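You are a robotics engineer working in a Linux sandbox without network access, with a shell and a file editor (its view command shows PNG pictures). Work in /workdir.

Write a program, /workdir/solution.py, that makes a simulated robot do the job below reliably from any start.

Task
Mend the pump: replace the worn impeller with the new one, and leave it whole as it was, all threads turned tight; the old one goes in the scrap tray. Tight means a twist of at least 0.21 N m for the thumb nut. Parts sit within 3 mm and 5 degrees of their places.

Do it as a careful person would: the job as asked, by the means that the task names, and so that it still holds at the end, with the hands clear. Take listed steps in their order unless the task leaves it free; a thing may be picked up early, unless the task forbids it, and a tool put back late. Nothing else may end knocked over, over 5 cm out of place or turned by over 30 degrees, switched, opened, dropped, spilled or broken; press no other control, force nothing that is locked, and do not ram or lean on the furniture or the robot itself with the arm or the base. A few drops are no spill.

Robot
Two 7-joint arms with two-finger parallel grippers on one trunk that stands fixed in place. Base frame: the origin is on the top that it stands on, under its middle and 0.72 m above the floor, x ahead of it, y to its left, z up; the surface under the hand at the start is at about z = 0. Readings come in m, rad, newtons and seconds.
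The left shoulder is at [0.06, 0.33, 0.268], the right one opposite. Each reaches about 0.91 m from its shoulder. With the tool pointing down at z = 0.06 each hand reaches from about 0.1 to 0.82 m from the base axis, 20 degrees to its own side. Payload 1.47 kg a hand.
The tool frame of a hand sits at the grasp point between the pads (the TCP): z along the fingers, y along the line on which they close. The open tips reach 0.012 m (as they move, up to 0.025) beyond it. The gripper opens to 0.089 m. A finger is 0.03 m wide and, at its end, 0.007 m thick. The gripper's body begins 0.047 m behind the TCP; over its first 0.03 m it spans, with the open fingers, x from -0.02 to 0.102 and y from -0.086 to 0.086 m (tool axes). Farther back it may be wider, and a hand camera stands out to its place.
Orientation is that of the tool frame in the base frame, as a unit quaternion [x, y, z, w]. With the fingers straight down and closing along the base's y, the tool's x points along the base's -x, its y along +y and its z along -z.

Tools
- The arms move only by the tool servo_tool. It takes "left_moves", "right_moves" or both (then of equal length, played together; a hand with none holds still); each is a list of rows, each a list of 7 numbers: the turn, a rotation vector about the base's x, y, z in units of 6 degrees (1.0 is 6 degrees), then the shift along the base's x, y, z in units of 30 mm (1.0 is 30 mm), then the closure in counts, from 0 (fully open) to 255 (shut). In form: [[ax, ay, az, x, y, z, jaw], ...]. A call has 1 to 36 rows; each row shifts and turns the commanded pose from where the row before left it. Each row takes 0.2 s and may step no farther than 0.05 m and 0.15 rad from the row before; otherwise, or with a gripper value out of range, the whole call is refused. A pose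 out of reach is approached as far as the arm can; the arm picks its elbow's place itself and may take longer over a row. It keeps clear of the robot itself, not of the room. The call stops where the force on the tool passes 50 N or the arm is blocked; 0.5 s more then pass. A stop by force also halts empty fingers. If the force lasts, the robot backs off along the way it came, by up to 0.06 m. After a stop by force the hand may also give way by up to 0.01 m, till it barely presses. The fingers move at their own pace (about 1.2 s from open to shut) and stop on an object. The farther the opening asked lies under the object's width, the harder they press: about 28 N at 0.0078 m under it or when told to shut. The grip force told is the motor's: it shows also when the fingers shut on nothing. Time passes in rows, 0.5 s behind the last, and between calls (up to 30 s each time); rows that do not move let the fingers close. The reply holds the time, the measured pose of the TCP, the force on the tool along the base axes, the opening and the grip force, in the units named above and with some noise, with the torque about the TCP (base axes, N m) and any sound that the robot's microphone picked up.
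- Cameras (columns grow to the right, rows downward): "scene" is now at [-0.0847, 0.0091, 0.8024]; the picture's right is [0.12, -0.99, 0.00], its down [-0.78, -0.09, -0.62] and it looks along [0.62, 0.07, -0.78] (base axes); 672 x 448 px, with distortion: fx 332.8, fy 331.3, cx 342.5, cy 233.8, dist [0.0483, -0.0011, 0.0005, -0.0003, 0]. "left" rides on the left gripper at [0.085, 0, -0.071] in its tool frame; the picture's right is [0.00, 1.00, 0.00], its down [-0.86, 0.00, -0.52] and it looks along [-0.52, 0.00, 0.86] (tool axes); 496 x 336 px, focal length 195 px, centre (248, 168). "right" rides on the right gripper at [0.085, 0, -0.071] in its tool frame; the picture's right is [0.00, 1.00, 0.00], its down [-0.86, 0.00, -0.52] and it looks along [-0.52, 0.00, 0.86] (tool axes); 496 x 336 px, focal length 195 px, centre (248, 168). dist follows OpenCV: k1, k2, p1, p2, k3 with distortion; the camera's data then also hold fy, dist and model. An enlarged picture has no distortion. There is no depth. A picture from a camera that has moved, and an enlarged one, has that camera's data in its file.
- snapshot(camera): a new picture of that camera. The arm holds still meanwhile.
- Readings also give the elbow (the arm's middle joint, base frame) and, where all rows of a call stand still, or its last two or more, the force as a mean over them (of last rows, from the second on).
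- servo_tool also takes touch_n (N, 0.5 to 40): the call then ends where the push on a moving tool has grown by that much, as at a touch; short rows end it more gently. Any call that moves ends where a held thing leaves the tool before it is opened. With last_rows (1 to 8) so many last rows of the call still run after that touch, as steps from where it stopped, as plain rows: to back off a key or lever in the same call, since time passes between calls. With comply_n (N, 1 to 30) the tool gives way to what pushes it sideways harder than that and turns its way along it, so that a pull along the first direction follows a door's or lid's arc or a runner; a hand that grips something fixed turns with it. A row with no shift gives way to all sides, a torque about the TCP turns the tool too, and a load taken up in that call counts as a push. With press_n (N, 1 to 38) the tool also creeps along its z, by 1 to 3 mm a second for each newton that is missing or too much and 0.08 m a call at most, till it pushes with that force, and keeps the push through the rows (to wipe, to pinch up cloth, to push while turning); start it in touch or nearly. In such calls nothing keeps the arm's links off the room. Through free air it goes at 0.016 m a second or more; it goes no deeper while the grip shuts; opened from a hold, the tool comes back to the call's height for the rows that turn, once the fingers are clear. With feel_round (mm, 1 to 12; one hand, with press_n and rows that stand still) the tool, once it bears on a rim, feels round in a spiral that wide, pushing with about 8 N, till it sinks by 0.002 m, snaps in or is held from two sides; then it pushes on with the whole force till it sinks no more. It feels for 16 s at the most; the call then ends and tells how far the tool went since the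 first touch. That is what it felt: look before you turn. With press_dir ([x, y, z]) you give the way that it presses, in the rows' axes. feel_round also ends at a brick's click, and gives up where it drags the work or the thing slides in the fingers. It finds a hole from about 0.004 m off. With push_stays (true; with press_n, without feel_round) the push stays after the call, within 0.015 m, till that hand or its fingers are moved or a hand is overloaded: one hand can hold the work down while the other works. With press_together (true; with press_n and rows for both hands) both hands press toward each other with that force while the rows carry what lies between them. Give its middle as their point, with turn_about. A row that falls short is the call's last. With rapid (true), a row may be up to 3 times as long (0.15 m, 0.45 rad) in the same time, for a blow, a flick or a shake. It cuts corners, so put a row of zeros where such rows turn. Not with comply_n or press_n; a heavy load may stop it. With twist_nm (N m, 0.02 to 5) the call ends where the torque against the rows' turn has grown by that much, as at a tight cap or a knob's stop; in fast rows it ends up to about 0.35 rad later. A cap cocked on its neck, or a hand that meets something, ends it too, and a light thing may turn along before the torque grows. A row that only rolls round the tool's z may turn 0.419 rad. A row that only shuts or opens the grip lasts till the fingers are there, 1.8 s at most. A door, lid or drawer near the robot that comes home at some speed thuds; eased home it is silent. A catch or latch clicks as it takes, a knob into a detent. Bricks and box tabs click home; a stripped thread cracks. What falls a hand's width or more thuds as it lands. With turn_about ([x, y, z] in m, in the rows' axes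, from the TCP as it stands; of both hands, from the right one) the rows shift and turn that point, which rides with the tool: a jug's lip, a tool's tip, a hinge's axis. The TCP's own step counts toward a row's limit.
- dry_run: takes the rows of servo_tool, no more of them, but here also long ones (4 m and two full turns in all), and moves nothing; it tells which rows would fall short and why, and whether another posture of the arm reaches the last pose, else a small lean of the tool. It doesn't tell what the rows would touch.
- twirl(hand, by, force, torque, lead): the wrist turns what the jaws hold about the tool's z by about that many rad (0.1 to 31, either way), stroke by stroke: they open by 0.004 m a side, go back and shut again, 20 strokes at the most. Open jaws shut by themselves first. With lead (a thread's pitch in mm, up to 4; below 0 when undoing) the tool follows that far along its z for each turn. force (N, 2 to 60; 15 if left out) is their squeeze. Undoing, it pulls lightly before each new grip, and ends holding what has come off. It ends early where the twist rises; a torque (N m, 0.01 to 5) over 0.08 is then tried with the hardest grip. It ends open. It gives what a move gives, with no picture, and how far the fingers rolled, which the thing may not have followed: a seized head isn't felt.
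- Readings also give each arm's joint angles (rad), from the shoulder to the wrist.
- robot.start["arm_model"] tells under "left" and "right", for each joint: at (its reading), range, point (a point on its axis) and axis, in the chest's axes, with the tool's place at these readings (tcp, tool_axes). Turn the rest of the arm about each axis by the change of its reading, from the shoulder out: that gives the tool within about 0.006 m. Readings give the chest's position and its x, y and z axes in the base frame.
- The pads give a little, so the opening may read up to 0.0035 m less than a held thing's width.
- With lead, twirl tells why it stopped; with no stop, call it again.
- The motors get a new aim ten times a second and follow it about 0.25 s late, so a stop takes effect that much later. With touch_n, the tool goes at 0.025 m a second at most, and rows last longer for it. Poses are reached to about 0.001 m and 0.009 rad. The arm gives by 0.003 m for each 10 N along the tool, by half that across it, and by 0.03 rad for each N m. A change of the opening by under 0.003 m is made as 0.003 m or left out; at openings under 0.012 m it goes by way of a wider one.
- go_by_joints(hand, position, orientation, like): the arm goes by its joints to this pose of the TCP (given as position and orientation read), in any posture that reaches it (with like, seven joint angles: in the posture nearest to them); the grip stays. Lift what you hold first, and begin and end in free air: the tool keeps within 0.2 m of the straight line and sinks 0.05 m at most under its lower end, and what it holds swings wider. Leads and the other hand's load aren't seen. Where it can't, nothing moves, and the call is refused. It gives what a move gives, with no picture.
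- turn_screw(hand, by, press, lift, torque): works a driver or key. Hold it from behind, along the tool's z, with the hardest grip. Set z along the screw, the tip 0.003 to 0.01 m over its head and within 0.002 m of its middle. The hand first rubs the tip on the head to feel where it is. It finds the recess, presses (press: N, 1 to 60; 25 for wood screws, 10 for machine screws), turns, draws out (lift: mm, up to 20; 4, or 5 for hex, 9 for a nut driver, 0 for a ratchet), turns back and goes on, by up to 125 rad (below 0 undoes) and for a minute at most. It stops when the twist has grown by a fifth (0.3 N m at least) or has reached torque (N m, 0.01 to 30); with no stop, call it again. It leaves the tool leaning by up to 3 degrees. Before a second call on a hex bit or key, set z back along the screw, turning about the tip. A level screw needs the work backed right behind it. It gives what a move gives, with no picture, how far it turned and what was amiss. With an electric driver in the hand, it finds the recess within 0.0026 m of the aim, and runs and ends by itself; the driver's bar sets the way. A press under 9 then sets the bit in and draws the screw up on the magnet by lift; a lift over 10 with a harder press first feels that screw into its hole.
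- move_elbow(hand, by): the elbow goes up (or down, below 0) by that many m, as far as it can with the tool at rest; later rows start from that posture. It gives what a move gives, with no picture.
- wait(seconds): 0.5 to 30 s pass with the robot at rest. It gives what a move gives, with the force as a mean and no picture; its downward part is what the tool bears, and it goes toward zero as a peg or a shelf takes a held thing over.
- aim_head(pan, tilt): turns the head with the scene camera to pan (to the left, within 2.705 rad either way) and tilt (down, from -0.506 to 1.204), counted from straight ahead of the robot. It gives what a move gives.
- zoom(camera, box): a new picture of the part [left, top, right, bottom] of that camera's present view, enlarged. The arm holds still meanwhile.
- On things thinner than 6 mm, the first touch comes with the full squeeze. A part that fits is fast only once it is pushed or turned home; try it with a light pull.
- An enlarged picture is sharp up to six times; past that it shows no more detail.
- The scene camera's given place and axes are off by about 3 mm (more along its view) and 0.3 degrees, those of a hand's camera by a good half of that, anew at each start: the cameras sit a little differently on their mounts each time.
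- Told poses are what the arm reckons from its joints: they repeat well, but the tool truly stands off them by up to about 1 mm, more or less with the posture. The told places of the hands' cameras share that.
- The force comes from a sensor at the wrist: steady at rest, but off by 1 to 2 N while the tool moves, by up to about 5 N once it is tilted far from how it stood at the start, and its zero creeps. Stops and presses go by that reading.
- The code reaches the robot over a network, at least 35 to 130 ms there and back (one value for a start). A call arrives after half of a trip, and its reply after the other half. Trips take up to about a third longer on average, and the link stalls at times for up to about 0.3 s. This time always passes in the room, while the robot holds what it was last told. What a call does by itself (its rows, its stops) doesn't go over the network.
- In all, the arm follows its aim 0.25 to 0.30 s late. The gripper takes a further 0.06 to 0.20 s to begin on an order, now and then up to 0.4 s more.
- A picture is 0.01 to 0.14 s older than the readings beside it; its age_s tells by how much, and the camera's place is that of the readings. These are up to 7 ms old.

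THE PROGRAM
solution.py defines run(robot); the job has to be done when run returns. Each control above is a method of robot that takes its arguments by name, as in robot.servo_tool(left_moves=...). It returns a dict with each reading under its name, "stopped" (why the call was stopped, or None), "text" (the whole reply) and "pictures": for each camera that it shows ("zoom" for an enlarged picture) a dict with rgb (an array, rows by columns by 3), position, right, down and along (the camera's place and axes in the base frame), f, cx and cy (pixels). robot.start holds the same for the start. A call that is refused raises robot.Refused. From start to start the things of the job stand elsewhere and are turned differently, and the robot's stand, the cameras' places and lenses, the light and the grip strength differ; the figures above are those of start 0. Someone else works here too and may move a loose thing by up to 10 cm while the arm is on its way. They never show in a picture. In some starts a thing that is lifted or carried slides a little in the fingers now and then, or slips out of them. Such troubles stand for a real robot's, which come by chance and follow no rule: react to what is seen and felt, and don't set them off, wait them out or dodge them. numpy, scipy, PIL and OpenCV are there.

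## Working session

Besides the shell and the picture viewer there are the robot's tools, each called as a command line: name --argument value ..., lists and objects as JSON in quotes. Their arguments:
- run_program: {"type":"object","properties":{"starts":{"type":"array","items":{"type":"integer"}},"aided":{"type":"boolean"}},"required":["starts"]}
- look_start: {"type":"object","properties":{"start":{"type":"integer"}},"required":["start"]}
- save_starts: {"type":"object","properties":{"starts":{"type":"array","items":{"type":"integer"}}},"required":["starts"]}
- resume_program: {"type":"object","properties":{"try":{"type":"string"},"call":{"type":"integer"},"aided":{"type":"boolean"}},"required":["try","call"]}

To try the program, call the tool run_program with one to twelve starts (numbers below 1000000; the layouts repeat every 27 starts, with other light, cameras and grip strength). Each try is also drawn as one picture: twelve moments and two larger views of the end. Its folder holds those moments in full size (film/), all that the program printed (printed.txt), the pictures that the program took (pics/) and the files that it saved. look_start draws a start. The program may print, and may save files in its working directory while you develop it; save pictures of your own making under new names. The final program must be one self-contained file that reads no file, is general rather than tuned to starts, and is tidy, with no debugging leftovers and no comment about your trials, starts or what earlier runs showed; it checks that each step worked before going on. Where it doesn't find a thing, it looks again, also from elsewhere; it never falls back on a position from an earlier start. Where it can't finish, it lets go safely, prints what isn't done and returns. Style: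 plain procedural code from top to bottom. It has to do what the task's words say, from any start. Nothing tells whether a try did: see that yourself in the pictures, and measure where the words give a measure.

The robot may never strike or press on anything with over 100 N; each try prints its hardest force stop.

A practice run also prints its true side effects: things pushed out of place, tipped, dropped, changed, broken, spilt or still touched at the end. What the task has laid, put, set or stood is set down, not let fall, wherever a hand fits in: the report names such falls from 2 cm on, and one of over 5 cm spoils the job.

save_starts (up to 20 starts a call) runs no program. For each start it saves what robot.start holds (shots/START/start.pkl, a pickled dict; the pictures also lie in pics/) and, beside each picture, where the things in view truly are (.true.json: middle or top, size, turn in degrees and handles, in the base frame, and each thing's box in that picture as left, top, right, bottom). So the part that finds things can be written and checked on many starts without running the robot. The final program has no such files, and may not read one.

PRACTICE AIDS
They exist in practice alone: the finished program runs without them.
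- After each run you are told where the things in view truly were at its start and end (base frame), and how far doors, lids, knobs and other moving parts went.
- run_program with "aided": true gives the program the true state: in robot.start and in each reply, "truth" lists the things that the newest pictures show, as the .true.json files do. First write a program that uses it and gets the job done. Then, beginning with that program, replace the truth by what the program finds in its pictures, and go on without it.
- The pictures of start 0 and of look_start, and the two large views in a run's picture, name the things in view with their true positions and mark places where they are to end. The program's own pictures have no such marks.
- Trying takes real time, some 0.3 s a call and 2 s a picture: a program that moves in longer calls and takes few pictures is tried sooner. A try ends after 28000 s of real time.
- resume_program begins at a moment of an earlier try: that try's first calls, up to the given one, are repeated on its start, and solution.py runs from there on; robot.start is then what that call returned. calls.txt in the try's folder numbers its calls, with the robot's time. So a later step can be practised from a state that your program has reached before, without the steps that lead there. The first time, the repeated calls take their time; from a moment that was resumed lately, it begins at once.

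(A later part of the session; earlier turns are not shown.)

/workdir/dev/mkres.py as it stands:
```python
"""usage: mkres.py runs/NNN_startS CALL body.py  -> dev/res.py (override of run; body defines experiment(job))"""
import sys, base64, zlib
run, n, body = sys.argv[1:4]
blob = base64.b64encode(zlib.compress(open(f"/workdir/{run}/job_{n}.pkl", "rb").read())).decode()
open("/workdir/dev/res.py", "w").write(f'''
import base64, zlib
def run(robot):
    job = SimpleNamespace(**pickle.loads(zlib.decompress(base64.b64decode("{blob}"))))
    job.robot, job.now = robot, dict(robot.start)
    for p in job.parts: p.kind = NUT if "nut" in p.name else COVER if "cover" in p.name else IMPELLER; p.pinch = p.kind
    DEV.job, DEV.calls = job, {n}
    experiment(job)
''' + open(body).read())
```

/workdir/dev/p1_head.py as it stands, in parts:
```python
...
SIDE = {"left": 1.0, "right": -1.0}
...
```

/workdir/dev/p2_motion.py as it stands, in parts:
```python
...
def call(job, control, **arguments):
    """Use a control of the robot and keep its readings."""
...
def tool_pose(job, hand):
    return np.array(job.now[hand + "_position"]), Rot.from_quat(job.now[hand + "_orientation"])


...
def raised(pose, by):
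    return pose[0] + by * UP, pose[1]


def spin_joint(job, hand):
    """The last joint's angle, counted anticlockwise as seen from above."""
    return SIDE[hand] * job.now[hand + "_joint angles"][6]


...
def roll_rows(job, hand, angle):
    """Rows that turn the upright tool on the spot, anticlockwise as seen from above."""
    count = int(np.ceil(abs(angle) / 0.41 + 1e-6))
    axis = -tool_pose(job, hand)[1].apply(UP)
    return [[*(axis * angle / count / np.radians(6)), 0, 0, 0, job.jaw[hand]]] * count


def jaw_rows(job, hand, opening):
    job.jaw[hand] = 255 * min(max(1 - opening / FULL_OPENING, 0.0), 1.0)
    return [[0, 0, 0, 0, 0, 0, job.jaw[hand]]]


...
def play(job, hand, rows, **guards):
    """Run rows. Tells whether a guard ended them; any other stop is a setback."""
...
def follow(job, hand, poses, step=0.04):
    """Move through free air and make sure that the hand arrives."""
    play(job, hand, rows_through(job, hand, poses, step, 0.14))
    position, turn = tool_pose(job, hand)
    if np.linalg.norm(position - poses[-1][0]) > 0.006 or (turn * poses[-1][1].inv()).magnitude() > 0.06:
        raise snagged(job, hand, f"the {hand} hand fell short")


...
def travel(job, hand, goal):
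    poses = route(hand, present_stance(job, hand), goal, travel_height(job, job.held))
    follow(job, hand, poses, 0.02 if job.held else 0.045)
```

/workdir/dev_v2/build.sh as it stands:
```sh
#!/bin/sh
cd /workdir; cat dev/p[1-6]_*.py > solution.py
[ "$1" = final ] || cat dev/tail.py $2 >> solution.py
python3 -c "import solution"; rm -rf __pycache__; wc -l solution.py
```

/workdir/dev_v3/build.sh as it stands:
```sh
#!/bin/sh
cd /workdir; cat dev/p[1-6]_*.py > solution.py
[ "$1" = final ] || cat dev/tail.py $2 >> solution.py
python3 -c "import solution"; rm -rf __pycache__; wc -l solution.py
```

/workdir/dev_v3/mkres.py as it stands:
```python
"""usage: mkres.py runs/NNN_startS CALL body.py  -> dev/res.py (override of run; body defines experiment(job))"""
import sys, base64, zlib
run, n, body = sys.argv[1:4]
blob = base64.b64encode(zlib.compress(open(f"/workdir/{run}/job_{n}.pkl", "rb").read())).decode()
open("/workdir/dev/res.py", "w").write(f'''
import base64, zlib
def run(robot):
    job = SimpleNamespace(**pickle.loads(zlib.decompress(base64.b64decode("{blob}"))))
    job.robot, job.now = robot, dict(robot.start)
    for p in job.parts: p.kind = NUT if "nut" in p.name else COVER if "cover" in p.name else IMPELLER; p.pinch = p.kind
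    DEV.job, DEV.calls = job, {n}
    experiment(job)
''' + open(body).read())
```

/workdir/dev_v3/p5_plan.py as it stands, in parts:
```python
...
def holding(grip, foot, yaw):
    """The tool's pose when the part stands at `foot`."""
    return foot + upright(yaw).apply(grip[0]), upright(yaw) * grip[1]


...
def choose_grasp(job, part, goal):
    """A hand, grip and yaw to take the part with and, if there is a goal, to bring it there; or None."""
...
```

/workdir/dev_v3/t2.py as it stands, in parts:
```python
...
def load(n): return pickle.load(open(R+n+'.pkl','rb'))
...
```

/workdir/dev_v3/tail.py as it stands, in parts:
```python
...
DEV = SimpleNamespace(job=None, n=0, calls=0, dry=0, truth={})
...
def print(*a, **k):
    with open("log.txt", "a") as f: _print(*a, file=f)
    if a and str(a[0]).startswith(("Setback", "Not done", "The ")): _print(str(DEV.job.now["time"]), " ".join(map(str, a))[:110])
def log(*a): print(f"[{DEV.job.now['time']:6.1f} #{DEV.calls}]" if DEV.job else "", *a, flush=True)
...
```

View /workdir/runs/031_start176/film.png

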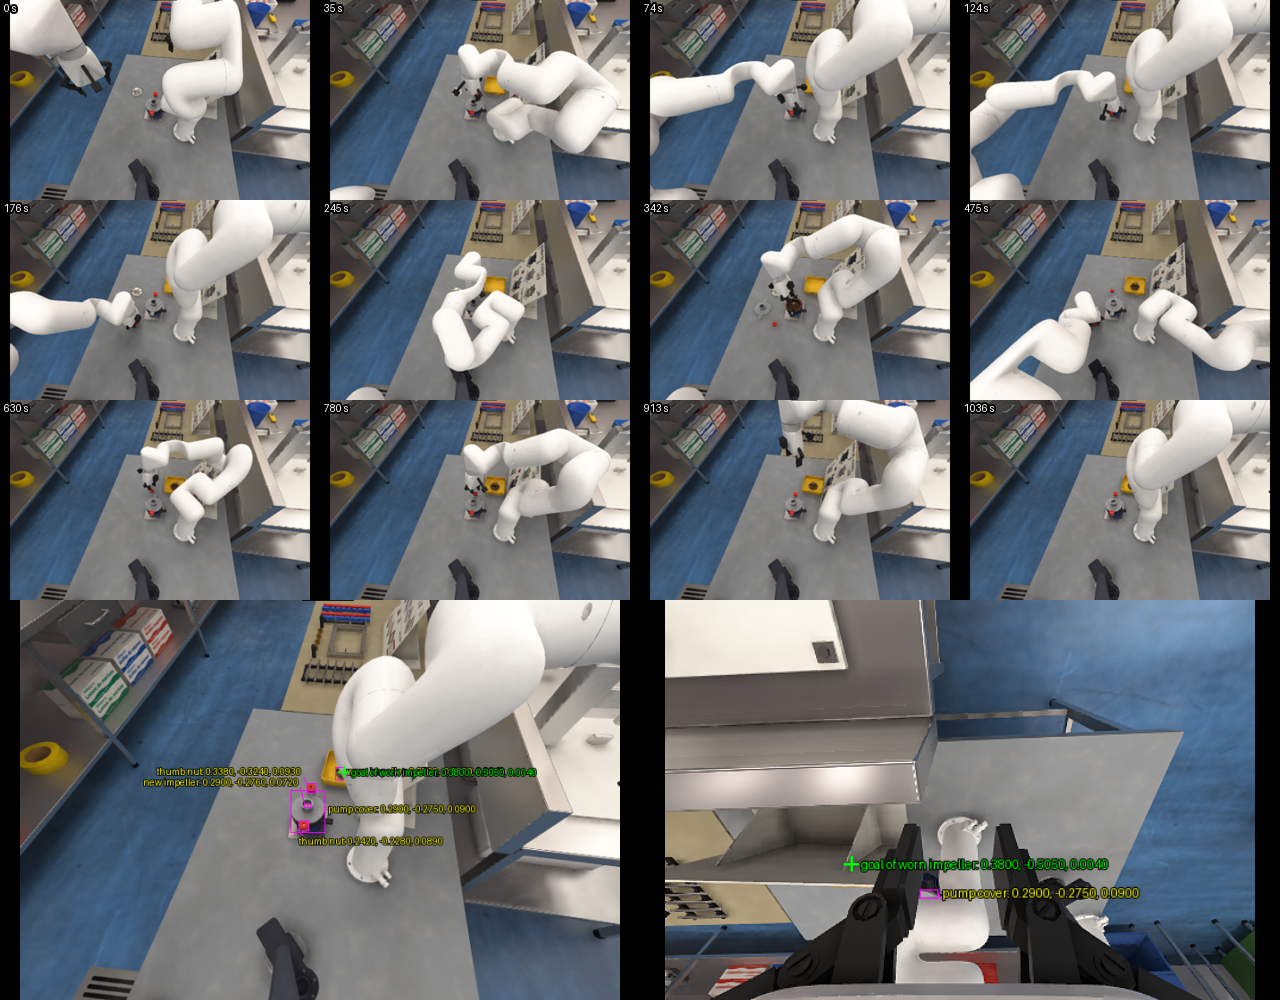

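```bash
cd /workdir; python3 - <<'E'
import pickle,glob,re
import numpy as np
for d in ['031_start176']:
    last=None
    for f in sorted(glob.glob(f'/workdir/runs/{d}/v*.pkl'))[:30]:
        x=pickle.load(open(f,'rb'))
        now,h=x[2],x[3]
        if h and now['time']!=last: print(round(now['time']),f[-14:-4],h,np.round(now[h+'_joint angles'],2),np.round(now[h+'_elbow'],2),np.round(now[h+'_position'],2))
        last=now['time']
print()
for d in sorted(glob.glob('/workdir/runs/029_*')+glob.glob('/workdir/runs/031_*')):
    zs=[];j3=[]
    for f in sorted(glob.glob(d+'/v*.pkl')):
        x=pickle.load(open(f,'rb')); now,h=x[2],x[3]
        if h: zs.append(now[h+'_elbow'][2]); j3.append(abs(now[h+'_joint angles'][2]))
    t=open(d+'/log.txt').read()
    print(d[-12:], int(d.split('start')[1])%27, 'min z %.2f'%min(zs),'max|J3| %.2f'%max(j3), 'press', re.findall(r'trunk or arm so far: (\d+)',t)[-1:], 'blocked',t.count('Setback: stopped'))
E
```

```text
33 v002_stand right [-0.04 -0.86  0.25  2.81  0.2   1.2  -1.52] [-0.13 -0.31  0.5 ] [ 0.29 -0.28  0.19]
67 v005_stand left [ 0.98  0.69  0.36  1.22 -0.23  1.28  2.17] [0.17 0.13 0.46] [ 0.29 -0.28  0.19]
74 v008_stand left [ 0.6   0.58  0.83  1.6  -0.46  1.17 -0.03] [0.19 0.19 0.49] [ 0.24 -0.23  0.18]
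196 v009_stand right [-1.03 -1.04  0.91  2.69  0.77  1.35 -0.92] [-0.03 -0.11  0.44] [ 0.34 -0.32  0.18]
304 v010_stand right [-0.81 -1.29  0.84  2.77  0.79  1.54  0.26] [-0.1  -0.11  0.38] [ 0.29 -0.28  0.18]
336 v011_stand right [-2.15  0.6   2.51  2.61 -0.35  1.37  0.11] [ 0.01 -0.46  0.53] [ 0.3  -0.27  0.17]
356 v012_right right [-2.26  0.35  1.89  2.4  -0.61  1.15 -0.5 ] [ 0.05 -0.43  0.55] [ 0.37 -0.52  0.14]
367 v013_stand right [-2.25  0.29  1.88  2.42 -0.56  1.1  -0.52] [ 0.06 -0.41  0.55] [ 0.37 -0.51  0.13]
371 v015_stand right [-2.12 -0.1   2.25  2.31  0.11  0.78 -0.46] [ 0.13 -0.3   0.56] [ 0.5  -0.27  0.12]
390 /v016_held right [-2.38  0.89  2.58  2.91 -0.48  1.09  0.1 ] [-0.06 -0.49  0.49] [ 0.29 -0.28  0.14]
411 /v017_seat right [-2.34  0.94  2.61  2.85 -0.46  1.2   0.11] [-0.07 -0.5   0.48] [ 0.29 -0.28  0.17]
417 v018_stand right [-1.73 -0.08  2.25  2.35  0.09  0.74 -1.89] [ 0.11 -0.28  0.56] [ 0.43 -0.11  0.11]
432 /v019_held right [-2.28  0.95  2.5   2.89 -0.56  1.15 -1.65] [-0.05 -0.51  0.47] [ 0.29 -0.28  0.15]
443 /v020_seat right [-2.25  0.98  2.55  2.81 -0.5   1.27 -1.65] [-0.06 -0.52  0.47] [ 0.29 -0.28  0.18]
466 v021_stand left [-0.92 -0.67  1.91  2.06  0.78  0.99  0.05] [-0.02  0.14  0.49] [ 0.28 -0.11  0.1 ]
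482 /v022_held left [-1.06 -0.82  2.01  1.62  0.79  1.22  0.26] [-0.01  0.11  0.45] [ 0.24 -0.23  0.14]
602 /v023_seat left [-1.1  -0.7   2.08  1.58  0.64  1.25 -0.2 ] [0.01 0.12 0.48] [ 0.24 -0.23  0.18]
626 v024_stand right [-1.67  1.16  1.72  2.47 -1.19  1.34  0.52] [ 0.09 -0.6   0.39] [ 0.43 -0.36  0.1 ]
641 /v025_held right [-1.92  1.24  2.04  2.73 -1.    1.44  0.6 ] [ 0.01 -0.6   0.39] [ 0.34 -0.32  0.14]
660 v026_right right [-2.52  0.74  2.62  2.22 -0.34  1.59  1.99] [-0.06 -0.45  0.52] [ 0.36 -0.38  0.35]
671 v027_lying right [-1.4   1.07  2.42  2.16 -0.65  1.85 -0.82] [ 0.14 -0.56  0.44] [ 0.34 -0.22  0.35]
688 v029_stand right [-2.52  0.74  2.58  2.72 -0.4   1.12  0.9 ] [-0.06 -0.45  0.51] [ 0.34 -0.32  0.18]
720 v030_stand right [-2.51  0.74  2.58  2.72 -0.41  1.12  0.91] [-0.06 -0.45  0.51] [ 0.34 -0.32  0.18]

029_start135 0 min z 0.45 max|J3| 1.01 press [] blocked 0
029_start137 2 min z 0.43 max|J3| 1.08 press [] blocked 0
029_start139 4 min z 0.39 max|J3| 0.95 press [] blocked 0
029_start140 5 min z 0.47 max|J3| 0.70 press [] blocked 0
029_start142 7 min z 0.34 max|J3| 2.37 press [] blocked 0
029_start144 9 min z 0.48 max|J3| 0.98 press [] blocked 0
029_start147 12 min z 0.43 max|J3| 1.27 press [] blocked 0
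029_start148 13 min z 0.42 max|J3| 1.39 press [] blocked 0
029_start151 16 min z 0.44 max|J3| 2.66 press [] blocked 0
029_start152 17 min z 0.46 max|J3| 1.23 press [] blocked 0
029_start154 19 min z 0.43 max|J3| 0.74 press [] blocked 0
029_start159 24 min z 0.35 max|J3| 2.11 press [] blocked 0
031_start146 11 min z 0.34 max|J3| 1.10 press [] blocked 0
031_start149 14 min z 0.35 max|J3| 1.35 press [] blocked 0
031_start150 15 min z 0.43 max|J3| 0.67 press [] blocked 0
031_start155 20 min z 0.40 max|J3| 1.65 press [] blocked 0
031_start156 21 min z 0.37 max|J3| 1.31 press [] blocked 0
031_start158 23 min z 0.42 max|J3| 0.85 press [] blocked 0
031_start160 25 min z 0.26 max|J3| 1.23 press [] blocked 0
031_start166 4 min z 0.38 max|J3| 2.68 press [] blocked 0
031_start169 7 min z 0.40 max|J3| 2.70 press [] blocked 0
031_start176 14 min z 0.38 max|J3| 2.62 press ['67'] blocked 8
031_start186 24 min z 0.34 max|J3| 2.67 press [] blocked 0
031_start213 24 min z 0.34 max|J3| 2.74 press [] blocked 0
```

```bash
cd /workdir; sed -n '/== refit pump/,$p' runs/031_start213/log.txt | grep -v "snapshot\|elbow" | uniq -f8 | cut -c1-200 | head -50; grep -B6 -A3 "left hand fell short" runs/031_start149/log.txt | cut -c1-250; grep "50 N\|passed" runs/031_start149/log.txt | cut -c1-250
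```

```text
[ 404.5 #246] == refit pump cover dry runs 31
[ 405.7 #249]   choose_grasp ('pump cover', ('right', [0.78, 0.0]))
[ 408.8 #251]   look pump cover v016 at [265.7, -115.3, 0.0] moved [-0.4, -0.5] share 0.48 
[ 429.0 #265]   held pump cover v017 slid [1.3, -0.1, -3.0] [0.  0.1] share 0.84 
[ 434.1 #267]   push_on ('pump cover', 'off seat', [0.2, 0.2, -3.3], [0.5, 0.6, 0.7])
[ 437.5 #269]   let_go ('pump cover', [240.0, 254.3, 68.7])
[ 440.1 #272]   seated? v018 [239.7, 254.2, 68.8] share 0.88
Setback: the pump cover does not sit right
      dry: : row 1, 2 (row 1: the arm would meet the other arm; short by 0.102 m and 0.0 rad; another posture of the arm 
      dry: : row 1, 2, 3, 4, 5 (row 1: the arm would meet the other arm; short by 0.102 m and 0.0 rad; no clear posture r
      dry: : row 1, 2, 3 (row 1: the arm would meet the other arm; short by 0.102 m and 0.0 rad; another posture of the a
      dry: : row 1, 2, 3, 4, 5, 6 (row 1: the arm would meet the other arm; short by 0.102 m and 0.0 rad; another posture
[ 458.1 #288]   spot_part ('pump cover', 0.58, [266.8, 115.1, 0.0])
[ 478.2 #297]   lying pump cover ['v020', 'v021'] cpu 5 ([268.0, 185.1, 56.7], 'tilt 118 share 0.44', '')
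[ 488.6 #301]   lying pump cover ['v022', 'v023'] cpu 3 ([218.5, 157.1, 83.0], 'tilt 63 share 0.44', '')
[ 488.6 #301]   lying pump cover ['v024', 'v025'] cpu 2 ([233.8, 186.8, 7.7], 'tilt 106 share 0.45', '')
[ 500.0 #305]   lying pump cover ['v026', 'v027'] cpu 10 ([206.8, 190.9, 95.9], 'tilt 110 share 0.62', '')
[ 510.8 #307]   choose_righting ('left', 'heading -1.16 leans -0.26 0.60 end 0.00')
[ 515.4 #309]   look pump cover v028 at [196.4, 182.8, 95.9] moved [-10.4, -8.1] share 0.27 
Setback: the pump cover does not lie as it seemed to
[ 522.2 #316]   spot_part ('pump cover', 0.71, [342.8, 160.9, 0.0])
[ 533.5 #324]   lying pump cover ['v030', 'v031'] cpu 4 ([309.6, 217.0, 10.2], 'tilt 83 share 0.56', '')
[ 542.5 #328]   lying pump cover ['v032', 'v033'] cpu 3 ([417.0, 241.0, 110.2], 'tilt 125 share 0.56', '')
[ 542.5 #328]   lying pump cover ['v034', 'v035'] cpu 2 ([258.6, 113.0, -23.7], 'tilt 41 share 0.11', '')
[ 553.6 #332]   lying pump cover ['v036', 'v037'] cpu 6 ([427.2, 241.2, 43.6], 'tilt 122 share 0.28', '')
[ 553.6 #332]   lying pump cover ['v038', 'v039'] cpu 6 ([234.2, 163.9, 38.5], 'tilt 72 share 0.28', '')
[ 553.6 #332]   lying pump cover ['v040', 'v041'] cpu 2 ([264.0, 182.4, 101.1], 'tilt 144 share 0.34', '')
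[ 568.7 #334]   choose_righting ('left', 'heading 0.05 leans -0.26 0.26 end 0.00')
[ 574.6 #336]   look pump cover v042 at [298.9, 219.6, 10.2] moved [-10.7, 2.7] share 0.33 
Setback: the pump cover does not lie as it seemed to
[ 583.0 #343]   spot_part ('pump cover', 0.56, [368.6, -14.0, 0.0])
[ 595.3 #351]   lying pump cover ['v044', 'v045'] cpu 8 ([405.0, 55.3, 7.7], 'tilt 77 share 0.22', '')
[ 608.5 #355]   lying pump cover ['v046', 'v047'] cpu 2 ([417.2, 42.5, 116.6], 'tilt 57 share 0.34', '')
[ 608.5 #355]   lying pump cover ['v048', 'v049'] cpu 3 ([405.4, -28.4, 126.1], 'tilt 93 share 0.47', '')
[ 619.5 #359]   lying pump cover ['v050', 'v051'] cpu 5 ([374.8, 91.0, 40.8], 'tilt 78 share 0.34', '')
[ 619.5 #359]   lying pump cover ['v052', 'v053'] cpu 4 ([350.1, -0.9, 20.8], 'tilt 91 share 0.37', '')
[ 619.5 #359]   lying pump cover ['v054', 'v055'] cpu 3 ([339.2, 28.8, 0.1], 'tilt 77 share 0.46', '')
[ 643.3 #367]   lying pump cover ['v056', 'v057'] cpu 5 ([239.8, 254.1, 72.8], 'tilt 0 share 0.27', '')
[ 653.7 #371]   lying pump cover ['v058', 'v059'] cpu 5 ([239.6, 253.8, 72.8], 'tilt 0 share 0.45', '')
[ 653.7 #371]   lying pump cover ['v060', 'v061'] cpu 4 ([239.4, 254.4, 72.5], 'tilt 0 share 0.25', '')
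[ 668.5 #375]   lying pump cover ['v062', 'v063'] cpu 12 ([374.1, 262.9, 8.9], 'tilt 58 share 0.41', '')
[ 668.5 #375]   lying pump cover ['v064', 'v065'] cpu 8 ([244.8, 256.4, 79.3], 'tilt 1 share 0.03', '')
[ 668.5 #375]   lying pump cover ['v066', 'v067'] cpu 5 ([233.1, 256.4, 64.4], 'tilt 1 share 0.01', '')
[ 705.2 #383]   lying pump cover ['v068', 'v069'] cpu 5 ([240.3, 249.2, 76.9], 'tilt 1 share 0.29', '')
[ 715.9 #387]   lying pump cover ['v070', 'v071'] cpu 5 ([239.3, 254.3, 72.2], 'tilt 0 share 0.94', '')
[ 731.6 #393]   choose_grasp ('pump cover', ('right', [0.8, 0.0]))
[ 741.3 #396]   look pump cover v072 at [240.9, 255.4, 72.0] moved [1.6, 1.1] share 0.52 
[ 754.4 #406]   held pump cover v073 slid [1.3, -0.0, -3.2] [0.  0.1] share 0.86 
[ 761.5 #410]    stop {'touch_n': 4}  [241.3, 255.7, 111.2] [0.5, 0.8, 0.5] 0.0 0.0379 
[ 761.5 #410]   push_on ('pump cover', 'off seat', [0.6, 0.8, -3.5], [0.5, 0.8, 0.5])
[  68.0 #43]   look pump v007 at [289.6, -273.9, 72.0] moved [0.4, 1.9] share 0.89 
[  68.0 #43]   calibrated [0.3, 0.8, 1.0, -1.6, -0.4, -0.4] at [288.9, -275.0, 72.0] yaw -44.95 share 0.92
[  68.0 #43] == set_aside thumb nut dry runs 13
[  70.4 #45]   choose_grasp ('thumb nut', ('left', [4.71, -0.0]))
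[  75.7 #47]   look thumb nut v008 at [336.9, -322.8, 80.0] moved [-0.0, 0.3] share 1.00 
[  78.7 #49]    note {'touch_n': 6} None [336.6, -320.8, 173.6] [-0.3, 0.2, 0.0] 0.0 0.0396 left hand out of reach, approached as far as the arm can: row 2 (row 2: the arm is stretched; short by 0.004 m and 0.0 rad)
Setback: the left hand fell short
[  92.5 #57]   choose_grasp ('thumb nut', ('right', [0.26, 0.0]))
[  98.9 #59]   look thumb nut v009 at [336.9, -324.4, 80.0] moved [-0.0, -1.6] share 1.00 
[ 120.4 #76]    stop {'touch_n': 8}  [336.6, -322.3, 108.3] [1.0, 2.7, -0.5] 0.03 0.0276 
[ 638.0 #331]    stop {'touch_n': 25} stopped in row 8 (right hand): the force on the tool passed its limit at 50 N (the readings are from after the stop); the commanded pose is now the measured one [427.3, -187.2, 33.0] [0.3, -0.1, 0.8] 0.0 0.0 
[ 915.9 #494] twirl 0.32 stops so far: 1, the hardest at 50 N | fingers rolled: 1.187 | strokes: 4 | stopped: the twist at the wrist rose to the torque asked for
[ 941.0 #500] twirl 0.32 stops so far: 1, the hardest at 50 N | fingers rolled: 3.997 | strokes: 3
[ 959.3 #506] twirl 0.3 stops so far: 1, the hardest at 50 N | fingers rolled: 0.0 | strokes: 2 | stopped: the twist at the wrist rose to the torque asked for
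[1095.3 #577] twirl 0.32 stops so far: 1, the hardest at 50 N | fingers rolled: 0.017 | strokes: 2 | stopped: the twist at the wrist rose to the torque asked for
[1113.2 #583] twirl 0.32 stops so far: 1, the hardest at 50 N | fingers rolled: 0.017 | strokes: 2 | stopped: the twist at the wrist rose to the torque asked for
```

```bash
cd /workdir; head -24 runs/031_start213/log.txt | cut -c1-200; echo; sed -n '/== set_aside pump/,/== scrap/p' runs/031_start149/log.txt | grep -v "snapshot\|elbow\|dry:" | cut -c1-170; for d in runs/029_* runs/031_*; do echo -n "${d##*start}:$(grep -c calibrated $d/log.txt) "; done
```

```text
[   0.0 #0] == survey dry runs 0
[  14.2 #6]   snapshot scene v001
[  14.2 #6]   spot_tray (np.float64(1.11), [485.0, 330.0, 0.0])
[  14.2 #6]   spot_part ('new impeller', 0.98, [259.9, 401.9, 0.0])
[  14.2 #6] == measure_pump dry runs 2
[  17.8 #7]    elbow left [9.8, 267.2, 555.0] -> [44.0, 275.3, 559.9] 3.6s None
[  34.3 #23]   look pump v002 at [240.2, 254.0, 72.0] moved [0.3, 1.2] share 0.98 
[  34.3 #23]   look pump v003 at [239.7, 254.2, 72.0] moved [-0.2, 1.4] share 0.93 
[  34.3 #23]   look pump v004 at [239.5, 254.0, 72.0] moved [-0.4, 1.1] share 0.89 
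[  34.3 #23]   calibrated [-0.0, -0.3, -0.4, -1.8, 1.6, 0.9] at [239.8, 254.1, 72.0] yaw -135.02 share 0.88
[  46.0 #27]    elbow right [-56.1, -267.1, 535.0] -> [42.9, -275.0, 560.2] 1.6s None
      dry: : row 11, 12 (row 11: the arm would meet the other arm; short by 0.098 m and 0.0 rad; another posture of the a
[  46.0 #28] == set_aside thumb nut dry runs 9
[  47.1 #30]   choose_grasp ('thumb nut', ('right', [1.31, -0.0]))
[  56.9 #33]   look thumb nut v005 at [192.4, 207.4, 80.0] moved [0.7, 1.4] share 0.91 
[  76.9 #49]    stop {'touch_n': 8}  [193.2, 207.5, 107.8] [0.6, 0.1, -0.1] 0.02 0.0272 
[  88.4 #55]    stop {'touch_n': 8}  [192.8, 207.5, 108.9] [0.4, -0.6, -0.5] -0.02 0.0272 
[  99.8 #61]    stop {'touch_n': 8}  [192.4, 207.1, 109.5] [-0.4, 0.3, -0.5] 0.03 0.0267 
[ 110.9 #67]    stop {'touch_n': 8}  [192.8, 207.7, 110.3] [0.8, 0.5, 0.0] 0.02 0.0272 
[ 122.4 #73]    stop {'touch_n': 8}  [192.6, 207.2, 111.8] [1.0, 0.0, -0.2] 0.02 0.0276 
[ 133.9 #79]    stop {'touch_n': 8}  [192.0, 206.4, 112.7] [-0.3, -0.1, -0.7] 0.01 0.028 
[ 154.6 #90]    stop {'touch_n': 4}  [278.8, 110.6, 27.0] [0.4, -0.1, 0.2] 0.01 0.028 
[ 158.0 #92]   let_go ('thumb nut', [279.7, 110.6, -0.4])
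[ 158.0 #92] == set_aside thumb nut dry runs 15

[ 330.1 #185] == set_aside pump cover dry runs 29
[ 331.0 #187]   choose_grasp ('pump cover', ('left', [-0.78, 0.0]))
[ 334.5 #189]   look pump cover v011 at [288.8, -274.9, 72.0] moved [-0.0, 0.1] share 0.93 
[ 349.6 #199]    stop {} stopped in row 6 (left hand): the held thing left the tool; the commanded pose is now the measured one [346.2, -209.8, 156.8] [-0.4, -0.4, 0.0] 0
Setback: the pump cover slipped out of the fingers
[ 358.1 #206]   spot_part ('pump cover', 0.88, [468.2, -172.8, 0.0])
[ 360.2 #208]   choose_grasp ('pump cover', ('left', [4.4, 0.0]))
[ 363.1 #210]   look pump cover v013 at [468.5, -173.1, 0.0] moved [0.3, -0.3] share 0.20 
[ 378.4 #223]   spot_part ('pump cover', 0.77, [416.2, -342.8, 0.0])
[ 396.7 #231]   lying pump cover ['v015', 'v016'] cpu 3 ([312.2, -398.9, 16.4], 'tilt 72 share 0.35', '')
[ 405.2 #235]   lying pump cover ['v017', 'v018'] cpu 3 ([410.0, -332.0, 108.6], 'tilt 59 share 0.36', '')
[ 405.2 #235]   lying pump cover ['v019', 'v020'] cpu 11 ([408.1, -406.4, 2.2], 'tilt 65 share 0.75', '')
[ 420.1 #237]   choose_righting ('right', 'heading 0.81 leans 0.87 -0.26 end 0.00')
[ 423.4 #239]   look pump cover v021 at [413.0, -399.8, 2.2] moved [4.9, 6.6] share 0.36 
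Setback: the pump cover does not lie as it seemed to
[ 435.6 #246]   spot_part ('pump cover', 0.69, [423.1, -367.4, 0.0])
[ 448.4 #254]   lying pump cover ['v023', 'v024'] cpu 4 ([402.6, -333.0, 108.5], 'tilt 59 share 0.31', '')
[ 457.3 #258]   lying pump cover ['v025', 'v026'] cpu 3 ([416.4, -345.9, 110.8], 'tilt 61 share 0.44', '')
[ 457.3 #258]   lying pump cover ['v027', 'v028'] cpu 14 ([399.3, -407.8, -13.9], 'tilt 67 share 0.77', '')
Setback: neither hand can get at the pump cover
[ 481.5 #265]   spot_part ('pump cover', 0.72, [424.3, -367.8, 0.0])
[ 493.2 #273]   lying pump cover ['v030', 'v031'] cpu 3 ([398.2, -328.7, 102.9], 'tilt 61 share 0.11', '')
[ 501.5 #277]   lying pump cover ['v032', 'v033'] cpu 3 ([398.8, -330.8, 108.7], 'tilt 64 share 0.40', '')
[ 501.5 #277]   lying pump cover ['v034', 'v035'] cpu 14 ([404.9, -410.4, -9.6], 'tilt 66 share 0.75', '')
Setback: neither hand can get at the pump cover
[ 524.8 #284]   spot_part ('pump cover', 0.7, [423.9, -367.4, 0.0])
[ 536.5 #292]   lying pump cover ['v037', 'v038'] cpu 3 ([397.4, -327.8, 106.4], 'tilt 61 share 0.40', '')
[ 545.0 #296]   lying pump cover ['v039', 'v040'] cpu 2 ([399.4, -331.7, 110.4], 'tilt 63 share 0.37', '')
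[ 545.0 #296]   lying pump cover ['v041', 'v042'] cpu 13 ([402.5, -407.6, -7.8], 'tilt 66 share 0.76', '')
Setback: neither hand can get at the pump cover
[ 567.2 #303]   spot_part ('pump cover', 0.64, [477.5, -143.6, 0.0])
[ 580.2 #311]   lying pump cover ['v044', 'v045'] cpu 6 ([467.3, -172.8, 37.4], 'tilt 180 share 0.90', '')
[ 587.3 #313]   choose_righting ('right', 'heading 1.53 leans -0.50 1.42 end 0.00')
[ 589.8 #315]   look pump cover v046 at [467.4, -172.5, 36.0] moved [0.1, 0.1] share 0.72 
[ 627.9 #329]    stop {'touch_n': 4}  [430.6, -102.6, 145.1] [0.2, 0.0, 0.2] 0.03 0.026 
[ 638.0 #331]    stop {'touch_n': 25} stopped in row 8 (right hand): the force on the tool passed its limit at 50 N (the readings are from after the stop); the commanded 
Setback: the pump cover slipped out of the fingers
[ 653.5 #338]   spot_part ('pump cover', 1.01, [442.3, -123.2, 0.0])
[ 655.5 #340]   choose_grasp ('pump cover', ('right', [1.41, 0.0]))
[ 661.4 #342]   look pump cover v048 at [442.4, -121.6, 0.0] moved [0.1, 1.6] share 0.98 
[ 681.3 #354]    stop {'touch_n': 4}  [431.0, -114.1, 39.0] [0.4, 0.3, 0.2] -0.01 0.038 
[ 684.8 #356]   let_go ('pump cover', [431.0, -114.5, 0.2])
[ 684.8 #356] == scrap worn impeller dry runs 69
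135:2 137:2 139:2 140:2 142:2 144:2 147:2 148:2 151:2 152:2 154:2 159:1 146:2 149:2 150:2 155:2 156:2 158:2 160:2 166:2 169:2 176:2 186:1 213:1 
```

```bash
cd /workdir; cat > /tmp/b.py <<'E'
def experiment(job):
    job.jaw = {h: 0.0 for h in SIDE}; DEV.dry = 1000
    def show(tag): log(tag, np.round(job.now["right_joint angles"], 2), np.round(job.now["right_elbow"], 2))
    nut = job.nuts[1]
    hand, grip, yaw = choose_grasp(job, nut, None); show("taken")
    travel(job, hand, raised(holding(grip, nut.at, yaw), 0.03)); show("over")
    for k in range(3): call(job, "wait", seconds=1); show("wait")
    call(job, "move_elbow", hand=hand, by=0.2); show("up")
    for target in (1, 2, 2.85, 2, 1, 0, -1, -2, -2.85, -2, -1, 0, 1, 2, 2.85, -2.85, 2.85, -2.85, 0):
        play(job, hand, roll_rows(job, hand, target - spin_joint(job, hand))); show(f"spin {target}")
    call(job, "move_elbow", hand=hand, by=0.2); show("up")
    p = tool_pose(job, hand)
    for k in range(3):
        follow(job, hand, [raised(p, 0.03)], 0.004); show("raised"); follow(job, hand, [p], 0.004); show("lowered")
    for k in range(3): play(job, hand, jaw_rows(job, hand, 0.089) * 10); show("still rows")
E
python3 dev/mkres.py runs/031_start176 107 /tmp/b.py; dev/build.sh x dev/res.py
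```

```text
1691 solution.py
```

resume_program --try "031_start176" --call 107

```text
start 176: the program ran to its end; ended at 256 s after 39 calls; force stops 0; side effects: none; picture: runs/032_start176/film.png
truly, at the start (base frame, m): new impeller middle [0.496, -0.266, 0.02], turned -161.0 degrees; pump cover middle [0.29, -0.276, 0.09], turned 135.0 degrees; thumb nut middle [0.338, -0.324, 0.089], turned 135.0 degrees; thumb nut middle [0.242, -0.228, 0.089], turned 135.0 degrees; worn impeller middle [0.29, -0.276, 0.072], turned 135.0 degrees; scrap top [0.361, -0.516, 0.004], turned 135.0 degrees; leaflet middle [0.199, -0.649, 0.133], turned 131.0 degrees; scrap tray middle [0.361, -0.516, 0.018], turned 135.0 degrees
truly, at the end (base frame, m): new impeller middle [0.496, -0.266, 0.02], turned -161.0 degrees; pump cover middle [0.29, -0.276, 0.09], turned 135.0 degrees; thumb nut middle [0.338, -0.324, 0.089], turned 135.0 degrees; thumb nut middle [0.28, -0.115, 0.009], turned -160.0 degrees; worn impeller middle [0.29, -0.276, 0.072], turned 135.0 degrees; scrap top [0.361, -0.516, 0.004], turned 135.0 degrees; scrap tray middle [0.361, -0.516, 0.018], turned 135.0 degrees; leaflet middle [0.199, -0.649, 0.133], turned 131.0 degrees
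truly, parts that move: clipper lever turns from -45 (shut) to 8 (open) degrees: -45 at the start, -45 to -45 on the way, -45 at the end
```

```bash
cd /workdir; cut -c1-160 runs/032_start176/log.txt
```

```text
[ 190.2 #112]   choose_grasp ('thumb nut', ('right', [0.26, 0.0]))
[ 190.2 #112] taken [-2.32 -0.34 -0.06  1.7  -0.02  1.77  0.02] [ 0.09 -0.29  0.56]
[ 196.9 #113] over [-1.02 -1.    1.01  2.75  0.86  1.24 -0.94] [-0.02 -0.11  0.45]
[ 198.5 #114] wait [-1.02 -1.    1.01  2.75  0.86  1.24 -0.94] [-0.02 -0.11  0.45]
[ 200.1 #115] wait [-1.02 -1.    1.01  2.75  0.86  1.24 -0.94] [-0.02 -0.11  0.45]
[ 201.7 #116] wait [-1.02 -1.    1.01  2.75  0.86  1.24 -0.94] [-0.02 -0.11  0.45]
[ 203.4 #117]    elbow right [-23.0, -107.9, 448.9] -> [-51.1, -304.9, 543.1] 1.7s None
[ 203.4 #117] up [-0.14 -0.56  0.17  2.82  0.12  0.88 -0.33] [-0.05 -0.3   0.54]
[ 204.5 #118] spin 1 [-0.01 -0.56  0.03  2.82  0.02  0.88 -0.92] [-0.05 -0.33  0.54]
[ 205.8 #119] spin 2 [ 0.21 -0.57 -0.2   2.82 -0.14  0.88 -1.87] [-0.05 -0.36  0.54]
[ 207.1 #120] spin 2.85 [ 0.41 -0.6  -0.4   2.82 -0.28  0.91 -2.74] [-0.05 -0.4   0.54]
[ 208.1 #121] spin 2 [ 0.26 -0.58 -0.26  2.82 -0.18  0.89 -2.08] [-0.05 -0.37  0.54]
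[ 209.4 #122] spin 1 [ 0.06 -0.56 -0.04  2.82 -0.03  0.88 -1.11] [-0.05 -0.34  0.54]
[ 210.6 #123] spin 0 [-0.17 -0.56  0.2   2.82  0.14  0.88 -0.13] [-0.05 -0.3   0.54]
[ 211.9 #124] spin -1 [-0.38 -0.6   0.41  2.82  0.3   0.91  0.87] [-0.05 -0.26  0.54]
[ 213.1 #125] spin -2 [-0.61 -0.68  0.65  2.8   0.48  0.97  1.85] [-0.04 -0.22  0.52]
[ 214.5 #126] spin -2.85 [-0.81 -0.79  0.84  2.78  0.65  1.06  2.71] [-0.04 -0.17  0.5 ]
[ 215.6 #127] spin -2 [-0.67 -0.7   0.7   2.79  0.52  0.99  2.1 ] [-0.04 -0.21  0.52]
[ 217.1 #128] spin -1 [-0.46 -0.62  0.5   2.81  0.35  0.93  1.14] [-0.05 -0.25  0.53]
[ 218.3 #129] spin 0 [-0.22 -0.56  0.26  2.81  0.17  0.9   0.14] [-0.05 -0.29  0.54]
[ 219.6 #130] spin 1 [ 0.01 -0.55  0.02  2.81  0.01  0.89 -0.87] [-0.05 -0.33  0.55]
[ 220.8 #131] spin 2 [ 0.21 -0.55 -0.19  2.81 -0.13  0.9  -1.89] [-0.04 -0.36  0.55]
[ 222.1 #132] spin 2.85 [ 0.4  -0.58 -0.39  2.8  -0.27  0.92 -2.74] [-0.04 -0.4   0.54]
[ 225.6 #133] spin -2.85 [-0.68 -0.7   0.72  2.78  0.52  1.    2.22] [-0.04 -0.2   0.52]
[ 228.8 #134] spin 2.85 [ 0.3  -0.57 -0.29  2.81 -0.2   0.9  -2.28] [-0.05 -0.38  0.54]
[ 232.1 #135] spin -2.85 [-0.7  -0.7   0.74  2.78  0.54  1.01  2.26] [-0.04 -0.2   0.52]
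[ 233.9 #136] spin 0 [-0.26 -0.56  0.29  2.8   0.19  0.91  0.27] [-0.05 -0.29  0.54]
[ 234.9 #137] up [-0.26 -0.56  0.29  2.8   0.19  0.91  0.27] [-0.05 -0.29  0.54]
[ 237.1 #138] raised [-0.25 -0.62  0.27  2.75  0.18  1.02  0.27] [-0.06 -0.28  0.54]
[ 239.3 #139] lowered [-0.25 -0.56  0.28  2.8   0.19  0.91  0.28] [-0.04 -0.29  0.54]
[ 241.6 #140] raised [-0.25 -0.62  0.26  2.75  0.18  1.02  0.28] [-0.06 -0.28  0.54]
[ 243.9 #141] lowered [-0.25 -0.56  0.28  2.8   0.19  0.9   0.28] [-0.05 -0.29  0.54]
[ 246.1 #142] raised [-0.24 -0.62  0.26  2.75  0.18  1.02  0.28] [-0.06 -0.28  0.54]
[ 248.4 #143] lowered [-0.24 -0.56  0.28  2.8   0.18  0.9   0.28] [-0.04 -0.29  0.54]
[ 251.0 #144] still rows [-0.24 -0.56  0.28  2.8   0.18  0.9   0.28] [-0.04 -0.29  0.54]
[ 253.7 #145] still rows [-0.24 -0.56  0.28  2.8   0.18  0.9   0.28] [-0.04 -0.29  0.54]
[ 256.4 #146] still rows [-0.24 -0.56  0.28  2.8   0.18  0.9   0.28] [-0.04 -0.29  0.54]
```

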